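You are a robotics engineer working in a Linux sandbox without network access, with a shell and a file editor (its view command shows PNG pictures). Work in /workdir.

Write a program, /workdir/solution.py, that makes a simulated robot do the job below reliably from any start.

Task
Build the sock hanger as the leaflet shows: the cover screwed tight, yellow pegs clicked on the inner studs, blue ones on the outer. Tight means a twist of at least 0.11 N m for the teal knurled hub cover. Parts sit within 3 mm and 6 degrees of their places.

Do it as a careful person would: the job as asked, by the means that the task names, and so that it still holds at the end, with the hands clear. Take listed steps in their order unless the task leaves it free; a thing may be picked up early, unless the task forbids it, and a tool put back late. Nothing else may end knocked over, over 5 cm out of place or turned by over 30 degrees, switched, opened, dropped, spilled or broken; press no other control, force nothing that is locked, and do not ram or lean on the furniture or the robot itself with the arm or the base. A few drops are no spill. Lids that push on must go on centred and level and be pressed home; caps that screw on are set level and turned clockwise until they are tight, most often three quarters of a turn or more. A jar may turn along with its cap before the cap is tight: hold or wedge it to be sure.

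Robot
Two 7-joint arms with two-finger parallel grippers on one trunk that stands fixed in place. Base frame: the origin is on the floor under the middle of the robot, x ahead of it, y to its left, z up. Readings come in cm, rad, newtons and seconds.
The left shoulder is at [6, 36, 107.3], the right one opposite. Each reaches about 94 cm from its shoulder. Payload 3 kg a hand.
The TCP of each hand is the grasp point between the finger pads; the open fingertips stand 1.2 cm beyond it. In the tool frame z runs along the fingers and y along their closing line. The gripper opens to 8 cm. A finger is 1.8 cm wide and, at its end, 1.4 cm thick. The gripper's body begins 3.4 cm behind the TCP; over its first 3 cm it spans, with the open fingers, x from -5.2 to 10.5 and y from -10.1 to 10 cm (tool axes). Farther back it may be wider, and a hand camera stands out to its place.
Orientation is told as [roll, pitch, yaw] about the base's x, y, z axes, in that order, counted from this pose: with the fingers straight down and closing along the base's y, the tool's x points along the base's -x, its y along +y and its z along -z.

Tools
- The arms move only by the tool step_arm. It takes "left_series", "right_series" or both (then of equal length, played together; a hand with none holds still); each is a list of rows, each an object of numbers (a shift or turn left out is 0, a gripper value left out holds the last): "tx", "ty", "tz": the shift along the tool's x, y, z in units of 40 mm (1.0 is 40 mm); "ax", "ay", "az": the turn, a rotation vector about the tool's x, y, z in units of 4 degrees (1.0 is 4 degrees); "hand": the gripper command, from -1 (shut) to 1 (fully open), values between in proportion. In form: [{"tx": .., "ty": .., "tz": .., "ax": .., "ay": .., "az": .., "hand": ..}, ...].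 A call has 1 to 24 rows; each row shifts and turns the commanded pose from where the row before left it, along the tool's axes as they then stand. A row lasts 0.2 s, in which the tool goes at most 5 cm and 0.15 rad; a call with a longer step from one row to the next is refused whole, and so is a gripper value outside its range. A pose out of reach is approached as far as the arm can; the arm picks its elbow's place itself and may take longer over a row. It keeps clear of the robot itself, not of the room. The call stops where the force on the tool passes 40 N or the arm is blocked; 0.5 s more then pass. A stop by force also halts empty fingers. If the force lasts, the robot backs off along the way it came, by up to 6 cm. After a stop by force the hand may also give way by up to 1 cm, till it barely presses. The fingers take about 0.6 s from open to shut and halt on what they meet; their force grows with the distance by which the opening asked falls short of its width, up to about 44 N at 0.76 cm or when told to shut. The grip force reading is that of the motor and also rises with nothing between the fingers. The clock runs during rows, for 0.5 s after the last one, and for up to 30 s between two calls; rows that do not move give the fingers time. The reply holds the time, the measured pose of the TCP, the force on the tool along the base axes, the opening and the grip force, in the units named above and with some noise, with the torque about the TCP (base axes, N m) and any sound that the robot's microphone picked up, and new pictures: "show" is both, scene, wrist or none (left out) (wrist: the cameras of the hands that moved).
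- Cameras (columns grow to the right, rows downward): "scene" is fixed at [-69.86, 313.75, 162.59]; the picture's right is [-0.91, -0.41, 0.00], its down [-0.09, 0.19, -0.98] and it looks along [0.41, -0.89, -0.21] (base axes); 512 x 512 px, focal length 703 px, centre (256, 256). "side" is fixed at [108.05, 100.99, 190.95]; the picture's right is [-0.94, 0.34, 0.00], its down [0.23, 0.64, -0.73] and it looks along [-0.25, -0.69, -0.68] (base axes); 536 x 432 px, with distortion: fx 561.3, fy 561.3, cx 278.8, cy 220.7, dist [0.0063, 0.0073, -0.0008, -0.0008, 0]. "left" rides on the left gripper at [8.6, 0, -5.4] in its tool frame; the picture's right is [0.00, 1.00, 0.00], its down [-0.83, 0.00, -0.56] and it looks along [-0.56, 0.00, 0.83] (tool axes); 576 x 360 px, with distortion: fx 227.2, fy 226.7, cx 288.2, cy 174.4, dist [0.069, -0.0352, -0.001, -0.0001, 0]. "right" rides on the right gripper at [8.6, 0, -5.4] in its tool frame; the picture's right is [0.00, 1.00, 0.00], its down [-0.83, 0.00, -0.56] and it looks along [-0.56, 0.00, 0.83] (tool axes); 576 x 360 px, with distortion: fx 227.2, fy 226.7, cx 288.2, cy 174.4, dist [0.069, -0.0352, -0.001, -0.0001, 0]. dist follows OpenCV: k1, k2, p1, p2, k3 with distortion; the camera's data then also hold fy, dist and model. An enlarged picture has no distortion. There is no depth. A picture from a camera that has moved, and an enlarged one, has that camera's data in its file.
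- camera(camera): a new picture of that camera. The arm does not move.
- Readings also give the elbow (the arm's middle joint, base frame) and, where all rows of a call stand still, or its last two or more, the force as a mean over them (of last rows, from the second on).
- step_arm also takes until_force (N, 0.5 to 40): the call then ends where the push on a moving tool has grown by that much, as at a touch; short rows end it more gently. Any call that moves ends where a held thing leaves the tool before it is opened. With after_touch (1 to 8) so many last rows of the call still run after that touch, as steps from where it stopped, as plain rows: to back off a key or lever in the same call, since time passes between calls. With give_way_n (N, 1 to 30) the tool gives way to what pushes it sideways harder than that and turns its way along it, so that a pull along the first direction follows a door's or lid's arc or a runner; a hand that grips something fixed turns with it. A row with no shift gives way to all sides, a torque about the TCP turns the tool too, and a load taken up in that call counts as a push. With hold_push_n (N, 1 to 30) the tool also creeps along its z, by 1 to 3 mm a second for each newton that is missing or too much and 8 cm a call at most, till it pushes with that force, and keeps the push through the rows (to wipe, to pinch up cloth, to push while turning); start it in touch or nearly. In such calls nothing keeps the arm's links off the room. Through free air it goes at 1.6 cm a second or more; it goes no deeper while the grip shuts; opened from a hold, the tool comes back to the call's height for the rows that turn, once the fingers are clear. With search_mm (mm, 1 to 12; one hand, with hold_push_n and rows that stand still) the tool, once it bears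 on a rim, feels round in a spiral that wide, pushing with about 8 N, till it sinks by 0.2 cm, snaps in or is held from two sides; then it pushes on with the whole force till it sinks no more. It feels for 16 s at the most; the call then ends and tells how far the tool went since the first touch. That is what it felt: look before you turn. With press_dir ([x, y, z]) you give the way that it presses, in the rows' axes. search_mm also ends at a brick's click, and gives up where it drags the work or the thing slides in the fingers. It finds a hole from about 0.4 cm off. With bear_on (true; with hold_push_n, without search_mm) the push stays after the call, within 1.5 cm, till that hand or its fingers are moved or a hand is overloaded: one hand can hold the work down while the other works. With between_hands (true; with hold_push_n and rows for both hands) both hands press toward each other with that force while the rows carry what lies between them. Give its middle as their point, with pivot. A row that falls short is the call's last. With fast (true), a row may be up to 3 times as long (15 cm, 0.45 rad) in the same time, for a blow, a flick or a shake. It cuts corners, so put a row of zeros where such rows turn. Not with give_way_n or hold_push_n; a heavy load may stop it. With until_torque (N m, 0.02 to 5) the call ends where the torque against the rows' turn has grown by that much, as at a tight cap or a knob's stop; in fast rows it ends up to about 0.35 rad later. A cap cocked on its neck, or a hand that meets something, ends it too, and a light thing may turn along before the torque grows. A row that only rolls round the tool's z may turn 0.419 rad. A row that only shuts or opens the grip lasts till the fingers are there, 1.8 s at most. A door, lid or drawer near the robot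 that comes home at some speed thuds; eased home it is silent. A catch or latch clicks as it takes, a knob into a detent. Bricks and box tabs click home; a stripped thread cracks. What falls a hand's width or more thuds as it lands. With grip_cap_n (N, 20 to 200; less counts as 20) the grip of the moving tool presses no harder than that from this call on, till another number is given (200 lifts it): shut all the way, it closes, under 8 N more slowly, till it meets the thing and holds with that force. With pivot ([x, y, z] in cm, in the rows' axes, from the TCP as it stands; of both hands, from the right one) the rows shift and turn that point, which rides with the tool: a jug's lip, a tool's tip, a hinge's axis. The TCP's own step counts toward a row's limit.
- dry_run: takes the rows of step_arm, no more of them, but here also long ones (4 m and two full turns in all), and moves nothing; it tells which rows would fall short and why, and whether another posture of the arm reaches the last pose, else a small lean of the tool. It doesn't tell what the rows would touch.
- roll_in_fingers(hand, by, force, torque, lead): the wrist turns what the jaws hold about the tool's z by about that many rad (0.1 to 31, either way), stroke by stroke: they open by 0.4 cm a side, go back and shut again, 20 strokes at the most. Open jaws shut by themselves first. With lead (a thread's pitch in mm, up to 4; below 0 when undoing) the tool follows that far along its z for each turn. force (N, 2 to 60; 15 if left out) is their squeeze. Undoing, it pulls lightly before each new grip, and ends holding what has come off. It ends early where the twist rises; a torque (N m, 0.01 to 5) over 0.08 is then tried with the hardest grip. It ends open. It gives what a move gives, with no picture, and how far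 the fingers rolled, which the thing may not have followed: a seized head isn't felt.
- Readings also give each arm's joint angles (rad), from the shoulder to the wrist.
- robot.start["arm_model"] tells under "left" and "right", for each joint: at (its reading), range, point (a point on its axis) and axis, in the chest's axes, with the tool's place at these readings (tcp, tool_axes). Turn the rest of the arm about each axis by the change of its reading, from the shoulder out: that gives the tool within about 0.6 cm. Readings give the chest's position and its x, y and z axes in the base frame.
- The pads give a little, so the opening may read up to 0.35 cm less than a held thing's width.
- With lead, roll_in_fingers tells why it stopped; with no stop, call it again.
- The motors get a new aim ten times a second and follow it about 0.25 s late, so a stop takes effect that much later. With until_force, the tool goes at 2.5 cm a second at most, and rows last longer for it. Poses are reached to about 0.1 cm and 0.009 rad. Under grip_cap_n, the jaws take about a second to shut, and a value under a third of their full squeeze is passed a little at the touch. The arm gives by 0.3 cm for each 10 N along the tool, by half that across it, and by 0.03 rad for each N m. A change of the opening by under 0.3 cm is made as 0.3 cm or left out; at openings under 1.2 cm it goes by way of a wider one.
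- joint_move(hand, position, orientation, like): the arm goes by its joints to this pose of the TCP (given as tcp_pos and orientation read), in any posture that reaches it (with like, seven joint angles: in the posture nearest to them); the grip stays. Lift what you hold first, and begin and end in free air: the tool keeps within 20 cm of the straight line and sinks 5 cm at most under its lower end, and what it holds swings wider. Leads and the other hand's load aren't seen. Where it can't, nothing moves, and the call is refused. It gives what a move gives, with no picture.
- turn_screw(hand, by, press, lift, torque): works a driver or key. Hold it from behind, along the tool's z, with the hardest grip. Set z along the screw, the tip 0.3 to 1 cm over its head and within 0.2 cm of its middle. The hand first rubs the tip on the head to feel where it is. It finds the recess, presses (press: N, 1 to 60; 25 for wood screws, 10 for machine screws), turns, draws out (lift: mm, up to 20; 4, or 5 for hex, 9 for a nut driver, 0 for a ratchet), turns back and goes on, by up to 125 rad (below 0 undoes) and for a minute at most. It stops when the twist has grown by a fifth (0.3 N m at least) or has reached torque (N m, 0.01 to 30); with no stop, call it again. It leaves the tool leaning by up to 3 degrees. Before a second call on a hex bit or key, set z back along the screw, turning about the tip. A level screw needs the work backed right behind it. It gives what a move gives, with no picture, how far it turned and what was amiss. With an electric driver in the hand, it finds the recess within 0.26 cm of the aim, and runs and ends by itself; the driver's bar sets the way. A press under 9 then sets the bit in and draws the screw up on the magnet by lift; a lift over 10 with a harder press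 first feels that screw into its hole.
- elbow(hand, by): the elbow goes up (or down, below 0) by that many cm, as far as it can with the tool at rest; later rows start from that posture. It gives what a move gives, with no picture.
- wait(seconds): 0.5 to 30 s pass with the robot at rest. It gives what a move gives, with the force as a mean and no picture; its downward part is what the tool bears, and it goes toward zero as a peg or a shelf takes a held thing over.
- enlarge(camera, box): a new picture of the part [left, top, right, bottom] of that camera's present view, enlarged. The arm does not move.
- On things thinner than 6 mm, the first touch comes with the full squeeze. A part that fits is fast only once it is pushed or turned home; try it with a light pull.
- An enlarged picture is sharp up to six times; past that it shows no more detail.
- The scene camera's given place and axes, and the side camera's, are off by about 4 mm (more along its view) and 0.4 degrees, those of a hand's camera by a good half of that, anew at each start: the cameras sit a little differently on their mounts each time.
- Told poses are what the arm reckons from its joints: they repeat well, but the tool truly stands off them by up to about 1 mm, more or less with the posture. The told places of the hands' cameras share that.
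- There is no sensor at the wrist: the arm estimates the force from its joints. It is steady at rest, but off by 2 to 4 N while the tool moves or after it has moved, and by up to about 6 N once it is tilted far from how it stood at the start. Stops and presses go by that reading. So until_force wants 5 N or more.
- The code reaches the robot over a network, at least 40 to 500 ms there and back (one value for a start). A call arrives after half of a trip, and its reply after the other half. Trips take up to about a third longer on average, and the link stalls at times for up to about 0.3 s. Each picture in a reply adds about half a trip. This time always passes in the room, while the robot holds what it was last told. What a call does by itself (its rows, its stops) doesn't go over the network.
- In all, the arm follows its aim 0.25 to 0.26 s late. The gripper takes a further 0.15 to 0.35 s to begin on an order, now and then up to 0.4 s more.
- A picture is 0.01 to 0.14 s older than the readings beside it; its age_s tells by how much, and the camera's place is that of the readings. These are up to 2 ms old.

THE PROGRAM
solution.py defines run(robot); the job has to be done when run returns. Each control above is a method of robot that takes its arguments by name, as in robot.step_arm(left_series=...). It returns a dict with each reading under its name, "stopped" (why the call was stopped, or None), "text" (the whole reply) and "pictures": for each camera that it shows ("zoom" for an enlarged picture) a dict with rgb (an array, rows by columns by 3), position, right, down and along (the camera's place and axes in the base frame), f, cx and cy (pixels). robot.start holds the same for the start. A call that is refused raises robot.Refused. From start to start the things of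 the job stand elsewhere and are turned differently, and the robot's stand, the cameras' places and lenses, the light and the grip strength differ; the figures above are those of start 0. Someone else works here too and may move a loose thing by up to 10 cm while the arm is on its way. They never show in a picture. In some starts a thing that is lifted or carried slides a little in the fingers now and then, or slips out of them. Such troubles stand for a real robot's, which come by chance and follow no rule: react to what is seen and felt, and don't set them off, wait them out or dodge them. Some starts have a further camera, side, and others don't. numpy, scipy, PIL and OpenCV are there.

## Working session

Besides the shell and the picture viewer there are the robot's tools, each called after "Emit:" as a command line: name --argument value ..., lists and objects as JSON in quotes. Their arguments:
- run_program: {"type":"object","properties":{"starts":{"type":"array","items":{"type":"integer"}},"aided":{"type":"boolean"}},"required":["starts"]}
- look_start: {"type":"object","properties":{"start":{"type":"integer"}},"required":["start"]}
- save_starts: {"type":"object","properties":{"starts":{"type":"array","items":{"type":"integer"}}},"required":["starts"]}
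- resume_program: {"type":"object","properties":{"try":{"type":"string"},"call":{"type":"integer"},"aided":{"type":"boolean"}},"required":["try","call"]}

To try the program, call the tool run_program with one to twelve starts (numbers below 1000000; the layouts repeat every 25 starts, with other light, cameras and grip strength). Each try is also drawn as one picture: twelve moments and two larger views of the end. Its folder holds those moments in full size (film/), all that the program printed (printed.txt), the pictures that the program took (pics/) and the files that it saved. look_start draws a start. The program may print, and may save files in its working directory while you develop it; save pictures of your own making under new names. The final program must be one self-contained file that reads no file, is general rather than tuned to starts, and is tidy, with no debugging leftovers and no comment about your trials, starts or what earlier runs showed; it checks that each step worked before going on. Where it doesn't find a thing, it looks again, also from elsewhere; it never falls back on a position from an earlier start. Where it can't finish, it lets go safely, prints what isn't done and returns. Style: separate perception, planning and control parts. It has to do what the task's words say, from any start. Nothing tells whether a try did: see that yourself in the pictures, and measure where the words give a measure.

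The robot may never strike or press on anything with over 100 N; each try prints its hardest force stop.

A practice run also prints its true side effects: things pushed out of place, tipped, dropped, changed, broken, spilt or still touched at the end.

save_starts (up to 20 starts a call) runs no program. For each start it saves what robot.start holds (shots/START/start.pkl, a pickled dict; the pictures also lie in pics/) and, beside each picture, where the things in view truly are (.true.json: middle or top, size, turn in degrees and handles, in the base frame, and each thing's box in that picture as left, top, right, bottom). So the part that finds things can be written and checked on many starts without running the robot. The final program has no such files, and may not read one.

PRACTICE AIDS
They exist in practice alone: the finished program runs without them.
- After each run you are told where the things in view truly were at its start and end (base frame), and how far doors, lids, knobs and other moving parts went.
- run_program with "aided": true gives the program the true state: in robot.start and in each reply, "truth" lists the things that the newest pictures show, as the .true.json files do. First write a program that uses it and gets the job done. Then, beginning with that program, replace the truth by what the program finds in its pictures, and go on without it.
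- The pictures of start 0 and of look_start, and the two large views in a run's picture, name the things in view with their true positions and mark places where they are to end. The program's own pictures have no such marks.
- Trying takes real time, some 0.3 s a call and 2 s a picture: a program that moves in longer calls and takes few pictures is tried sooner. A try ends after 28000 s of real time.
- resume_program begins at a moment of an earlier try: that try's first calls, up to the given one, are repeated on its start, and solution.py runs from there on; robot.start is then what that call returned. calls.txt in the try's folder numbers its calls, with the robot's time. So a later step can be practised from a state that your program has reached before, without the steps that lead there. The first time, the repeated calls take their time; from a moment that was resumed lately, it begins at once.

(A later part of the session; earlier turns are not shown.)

View /tmp/m.png

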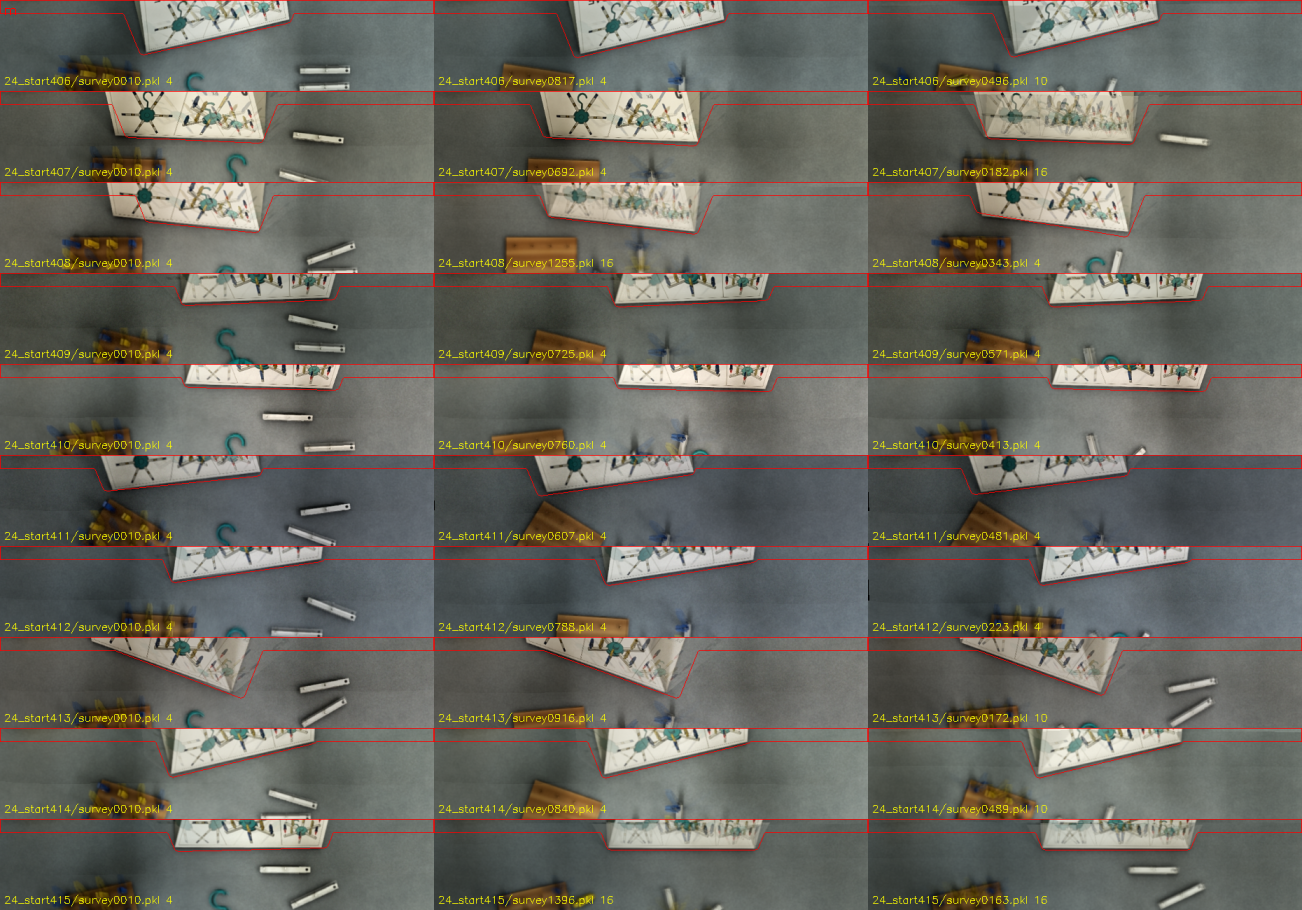

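```bash
cd /workdir && wc -l src/* && cat src/00_head.py src/10_geometry.py src/20_shapes_core.py src/25_parts.py
```

```text
    16 src/00_head.py
    82 src/10_geometry.py
   131 src/20_shapes_core.py
   144 src/25_parts.py
    93 src/30_view.py
   127 src/35_fit.py
   348 src/40_survey.py
   138 src/42_bench.py
   426 src/45_plan.py
   182 src/50_control.py
   274 src/55_handling.py
   307 src/60_job.py
  2268 total
"""Builds the sock hanger: six arms into the hub, the cover screwed tight, then the pegs.

Units are cm, rad and newtons. Poses are 4 x 4 matrices in the robot's base frame.
"""

import collections
import copy
import functools
import itertools
import math

import cv2
import numpy as np
from scipy.spatial import ConvexHull
from scipy.spatial.transform import Rotation

# ============================================================================
# Geometry
# ============================================================================

UP = np.array([0.0, 0.0, 1.0])


def rotation(vector):
    return cv2.Rodrigues(np.asarray(vector, float))[0]


def rotvec(matrix):
    return Rotation.from_matrix(matrix).as_rotvec()


def frame(position=(0, 0, 0), axes=None):
    """A 4 x 4 pose."""
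    pose = np.eye(4)
    pose[:3, 3] = position
    if axes is not None:
        pose[:3, :3] = axes
    return pose


def flat_frame(x, y, z, yaw):
    return frame((x, y, z), rotation((0, 0, yaw)))


def roll_frame(angle):
    return frame(axes=rotation((angle, 0, 0)))


def twist_frame(twist):
    return frame(twist[:3], rotation(twist[3:]))


def inverse(pose):
    return frame(-pose[:3, :3].T @ pose[:3, 3], pose[:3, :3].T)


def apply(pose, points):
    return np.asarray(points, float) @ pose[:3, :3].T + pose[:3, 3]


def shifted(pose, x=0.0, y=0.0, z=0.0):
    """The pose moved along the base axes."""
    return frame((x, y, z)) @ pose


def yaw_of(pose):
    return math.atan2(pose[1, 0], pose[0, 0])


def wrap(angle, period=2 * math.pi):
    return (angle + period / 2) % period - period / 2


def heading(angle):
    return np.array([math.cos(angle), math.sin(angle)])


def grid(*axes):
    """All combinations of the values, as rows."""
    return np.array(list(itertools.product(*axes)), float)


def gap(a, b):
    """Distance (cm) and angle (rad) between two poses."""
    change = inverse(a) @ b
    return np.linalg.norm(change[:3, 3]), np.linalg.norm(rotvec(change[:3, :3]))


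def hull_of(points):
    """The convex outline of points seen from above."""
    return cv2.convexHull(np.ascontiguousarray(np.asarray(points)[:, :2], np.float32))[:, 0]


def depth_in(outline, point):
    """How far a point lies inside a convex outline (negative outside)."""
    return cv2.pointPolygonTest(outline, (float(point[0]), float(point[1])), True)


# ============================================================================
# Models of the parts and of the gripper
# ============================================================================


class Shape:
    """A rigid part as a union of convex pieces, with the edges that a camera can trace.

    `solids` are traced and hide what lies behind them, `marks` (flat outlines such as the
    mouth of a hole) are only traced, `screens` only hide, `bulk` only takes up room.
    """

    def __init__(self, solids=(), marks=(), screens=(), bulk=()):
        self.pieces = list(solids) + list(screens) + list(bulk)
        self.hulls, corners, ends, normals, owners = [], [], [], [], []
        count = 0
        for points in solids:
            hull = ConvexHull(points)
            for face, beside in enumerate(hull.neighbors):
                for k, other in enumerate(beside):
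                    pair = hull.equations[[face, other], :3]
                    if other > face and pair[0] @ pair[1] < 0.9999:
                        ends.append(np.delete(hull.simplices[face], k) + count)
                        normals.append(pair)
                        owners.append(len(self.hulls))
            self.hulls.append(np.unique(hull.equations.round(6), axis=0))
            corners.append(points)
            count += len(points)
        for points in marks:
            for k in range(len(points)):
                ends.append(np.array([k, (k + 1) % len(points)]) + count)
                normals.append([UP, UP])
                owners.append(-1)
            corners.append(points)
            count += len(points)
        for points in screens:
            self.hulls.append(np.unique(ConvexHull(points).equations.round(6), axis=0))
            corners.append(points)
        self.corners = np.vstack(corners)
        self.ends, self.normals, self.owners = np.array(ends), np.array(normals), np.array(owners)
        if ends:
            self.sharp = ((self.normals[:, 0] * self.normals[:, 1]).sum(1) < 0.8) | (self.owners < 0)

    def skins(self):
        """Points all over each piece."""
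        return [cloud([piece]) for piece in self.pieces]

    def cloud(self):
        return np.vstack(self.skins)

    def hides(self, points, eye, margin=-0.004):
        """Which points (own frame) are hidden from the eye by this shape."""
        hidden = np.zeros(len(points), bool)
        for planes in self.hulls:
            start = points @ planes[:, :3].T + planes[:, 3] - margin
            slope = (planes[:, :3] @ eye + planes[:, 3] - margin) - start
            with np.errstate(divide="ignore", invalid="ignore"):
                cross = -start / slope
            enter = np.where(slope < 0, cross, 0.0).max(1)
            leave = np.where(slope >= 0, cross, 1.0).min(1)
            hidden |= np.maximum(enter, 0.0) < np.minimum(leave, 1.0)
        return hidden

    def trace(self, view, pose, blockers=(), spacing=5.0, everywhere=False):
        """Points on the visible edges: (edge index, fraction along it, own-frame point, tangent)."""
        eye = apply(inverse(pose), view.position)
        a, b = self.corners[self.ends[:, 0]], self.corners[self.ends[:, 1]]
        facing = (self.normals * (eye - a)[:, None]).sum(2) > 0
        edges = np.flatnonzero((facing[:, 0] != facing[:, 1]) | (self.sharp & facing.all(1)))
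        length = np.linalg.norm(view.project(apply(pose, a[edges])) - view.project(apply(pose, b[edges])), axis=1)
        total = np.cumsum(np.minimum(length, 2000.0))
        at = np.arange(spacing / 2, total[-1], spacing)
        which = np.searchsorted(total, at)
        part = ((total[which] - at) / np.minimum(length[which], 2000.0))[:, None]
        edges = edges[which]
        points = a[edges] + part * (b[edges] - a[edges])
        world = apply(pose, points)
        keep = view.covers(world) | everywhere
        edges, part, points, world = edges[keep], part[keep], points[keep], world[keep]
        keep = ~self.hides(points, eye)
        for k, planes in enumerate(self.hulls):
            buried = (points @ planes[:, :3].T + planes[:, 3]).max(1) < 0.005
            keep &= ~buried | (self.owners[edges] == k) | (self.owners[edges] < 0)
        for shape, place in list(blockers) + view.blockers:
            back = inverse(place)
            keep &= ~shape.hides(apply(back, world), apply(back, view.position), margin=0.06)
        tangents = b[edges] - a[edges]
        tangents /= np.linalg.norm(tangents, axis=1, keepdims=True)
        return edges[keep], part[keep], points[keep], tangents[keep]


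def box(x0, x1, y0, y1, z0, z1):
    return grid((x0, x1), (y0, y1), (z0, z1))


def ring(radius, z, centre=(0, 0), sides=20):
    a = np.arange(sides) * 2 * math.pi / sides
    radius *= 2 / (1 + math.cos(math.pi / sides))
    return np.stack([centre[0] + radius * np.cos(a), centre[1] + radius * np.sin(a), np.full(sides, z)], 1)


def lathe(profile, centre=(0, 0), sides=20):
    """A convex body of revolution from (radius, height) pairs."""
    return np.vstack([ring(r, z, centre, sides) for r, z in profile])


def slab(outline, half):
    """An (x, z) outline drawn out to both sides in y."""
    return np.array([(x, y, z) for x, z in outline for y in (-half, half)], float)


def rod(a, b, radius):
    """A level round bar between two points."""
    along = b - a
    bar = lathe([(radius, 0), (radius, np.linalg.norm(along))], sides=12)[:, [2, 0, 1]]
    return apply(flat_frame(*a, math.atan2(along[1], along[0])), bar)


def cloud(pieces, spacing=0.6):
    """Points all over convex pieces."""
    points = []
    for piece in pieces:
        axes = [np.linspace(a, b, 2 + int((b - a) / spacing)) for a, b in zip(piece.min(0), piece.max(0))]
        nodes, planes = grid(*axes), ConvexHull(piece).equations
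        depth = (nodes @ planes[:, :3].T + planes[:, 3]).max(1)
        points += [piece, nodes[(depth < 1e-6) & (depth > -0.9 * spacing)]]
    return np.vstack(points)


# Dimensions of the parts. Each part's origin is at its underside: the hub's and the cover's on
# their axis (the hub's x along the spoke that lies 30 degrees clockwise of the hook), an arm's
# under its hole with x along it, a peg's in its socket with x across its wide side.
SPOKES = 6
HUB_RADIUS, PIN_CIRCLE, PIN_TOP, POST_TOP = 4.97, 3.1, 1.27, 2.8
HOOK_LINE = apply(flat_frame(0, 0, 0.415, math.pi / 6), [(4.9, 0, 0), (8.29, 0, 0)] + [
    (11.2 + 2.38 * math.cos(a), 2.38 * math.sin(a), 0) for a in np.linspace(-2.26, 1.47, 8)])
ARM_ROOT, ARM_MIDDLE, ARM_END, ARM_SIDE, STUD_TOP = -0.9, 5.9, 12.7, 1.4, 2.3
STUDS = {"yellow": 5.7, "blue": 11.5}
COVER_RADIUS, COVER_TOP, THREAD_START, THREAD_TURNS = 4.19, 2.1, 2.0, 3
PEG_TOP = 6.4
BOARD_HALF, BOARD_TOP = (9.97, 7.97), 0.8
BOARD_PINS = [np.array([x, y, BOARD_TOP]) for x in (-7.5, -2.5, 2.5, 7.5) for y in (-5.5, 0.0, 5.5)]
STAR_RADIUS = PIN_CIRCLE + ARM_END


def spoke_frame(index):
    """The place of an arm in the hub's frame."""
    return flat_frame(0, 0, 0, index * 2 * math.pi / SPOKES) @ frame((PIN_CIRCLE, 0, 0))


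def seat_frame(kind, spoke, skew=0.0):
    """The place of a part in the hub's frame; `skew` is how far its arm is turned in its channel."""
    if kind == "cover":
        return frame((0, 0, ARM_SIDE))
    return spoke_frame(spoke) @ flat_frame(0, 0, 0, skew) @ frame((STUDS[kind], 0, ARM_SIDE) if kind in STUDS else (0, 0, 0))


def disc_pieces():
    wedge = [(x, y, z) for x, y in ((1.72, 0), (4.585, 1.745), (4.945, 0), (4.585, -1.745)) for z in (0.1, 0.89)]
    return [lathe([(HUB_RADIUS, 0), (HUB_RADIUS, 0.34)], sides=32)] + [
        apply(flat_frame(0, 0, 0, (k + 0.5) * math.pi / 3), wedge) for k in range(SPOKES)]


def post_pieces():
    pin = lathe([(0.36, 0.1), (0.36, 1.19), (0.28, PIN_TOP)], sides=16)
    post = lathe([(0.4, 0.5), (0.4, POST_TOP - 0.11), (0.3, POST_TOP - 0.02)], sides=16)
    return [lathe([(1.19, 0.1), (1.19, 1.26)], sides=24), post] + [apply(spoke_frame(k), pin) for k in range(SPOKES)]


def hook_pieces():
    return [rod(a, b, 0.36) for a, b in zip(HOOK_LINE, HOOK_LINE[1:])]


def arm_pieces():
    pieces = [box(ARM_ROOT, 2.11, -0.7, 0.7, 0.4, ARM_SIDE), box(2.11, ARM_END - 0.03, -0.68, 0.68, 0.08, 1.35)]
    return pieces + [lathe([(0.3, 1.0), (0.3, 2.21), (0.22, 2.29)], (x, 0), 16) for x in STUDS.values()]


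def cover_pieces():
    return [lathe([(COVER_RADIUS, 0), (COVER_RADIUS, 0.27)], sides=40),
            lathe([(1.59, 0.1), (1.59, COVER_TOP - 0.17), (1.45, COVER_TOP - 0.04)], sides=32)]


def peg_pieces():
    jaw = [[(0.74, 1.44), (1.045, 1.44), (0.72, 3.53), (0.257, 3.53)],
           [(0.257, 3.53), (0.72, 3.53), (0.785, 4.9), (0.76, 5.0), (0.305, 5.0), (0.02, 4.55)],
           [(0.305, 5.0), (0.76, 5.0), (0.39, PEG_TOP - 0.02), (0.02, 6.08), (0.02, 5.43)]]
    spring = lathe([(0.41, -0.645), (0.41, 0.645)])[:, [0, 2, 1]] + (0, 0, 3.61)
    pieces = [lathe([(0.65, 0), (0.65, 1.21), (0.24, 1.4)], sides=24), lathe([(0.24, 1.39), (0.24, 3.3)], sides=12), spring]
    return pieces + [slab(outline, 0.59) * (side, 1, 1) for outline in jaw for side in (1, -1)]


HUB = Shape(disc_pieces() + post_pieces(), bulk=hook_pieces())
HUB_OUTLINE = Shape(disc_pieces() + hook_pieces())
ARM = Shape(arm_pieces(), marks=[ring(0.4, ARM_SIDE)])
COVER = Shape(cover_pieces())
PEG = Shape(peg_pieces())
BOARD = Shape([box(-BOARD_HALF[0], BOARD_HALF[0], -BOARD_HALF[1], BOARD_HALF[1], 0, BOARD_TOP)],
              bulk=[lathe([(0.25, 0), (0.25, 0.8)], sides=8) + pin for pin in BOARD_PINS])
SHAPES = {"hub": HUB, "arm": ARM, "cover": COVER, "yellow": PEG, "blue": PEG, "board": BOARD}
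COLOURS = {"hub": "teal", "arm": "pale", "cover": "teal", "yellow": "yellow", "blue": "blue", "board": "wood"}

# The spine of a long part: a frame at its middle with x along it and z up when it lies flat, and its half length.
ARM_SPINE = frame((ARM_MIDDLE, 0, 0.73))
PEG_SPINE = frame((0, 0, PEG_TOP / 2), np.array([[0, 1, 0], [0, 0, 1], [1, 0, 0]]))
SPINES = {"arm": (ARM_SPINE, ARM_END - ARM_MIDDLE), "yellow": (PEG_SPINE, PEG_TOP / 2), "blue": (PEG_SPINE, PEG_TOP / 2)}


class Thing:
    """A part at a place."""

    def __init__(self, kind, pose):
        self.kind, self.shape, self.pose = kind, SHAPES[kind], pose

    @property
    def corners(self):
        return apply(self.pose, self.shape.corners)

    @property
    def outline(self):
        return hull_of(apply(self.pose, np.vstack(self.shape.pieces)))

    @property
    def middle(self):
        return apply(self.pose, (self.shape.corners.min(0) + self.shape.corners.max(0)) / 2)

    @property
    def upright(self):
        return self.pose[2, 2] > 0.997

    @property
    def squared(self):
        """The pose that it takes between level jaws, which roll a lying arm or peg onto its nearest face."""
        if self.upright or self.kind not in SPINES or self.kind in STUDS and abs(self.pose[2, 2]) > 0.7:
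            return self.pose
        own = SPINES[self.kind][0]
        spine = self.pose @ own
        return spine @ roll_frame(-wrap(math.atan2(spine[2, 1], spine[2, 2]), math.pi / 2)) @ inverse(own)

    def distance_to(self, point):
        return -depth_in(self.outline, point)


def placed(things):
    return [(thing.shape, thing.pose) for thing in things]


def footprint(things):
    return np.vstack([apply(thing.pose, thing.shape.cloud) for thing in things])


# The gripper, in its tool frame.
FINGERTIP, FINGER_HALF, FINGER_THICKNESS = 1.2, 0.9, 1.4
CAMERA_HOUSING = box(2.3, 10.5, -2.2, 2.2, -9, -4.1)
WRIST = lathe([(5.2, -22), (5.2, -10)])


def gripper_pieces(opening):
    pieces = [box(-2.3, 2.3, -10.2, 10.2, -10, -3.4), box(-5.2, -2.3, -1.8, 1.8, -8, -3.6)]
    for side in (1, -1):
        inner = opening / 2
        pad = box(-FINGER_HALF, FINGER_HALF, inner, inner + FINGER_THICKNESS, -0.6, FINGERTIP)
        stem = np.vstack([box(-0.95, 0.95, inner + 0.6, inner + 1.45, -0.7, -0.6),
                          box(-1.1, 1.1, inner + 1.0, inner + 2.65, -3.4, -2.2)])
        pieces += [pad * (1, side, 1), stem * (1, side, 1)]
    return pieces


@functools.lru_cache(maxsize=None)
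def gripper_cloud(opening):
    return np.vstack([cloud(gripper_pieces(opening) + [CAMERA_HOUSING], 0.7), cloud([WRIST], 1.0)])
```

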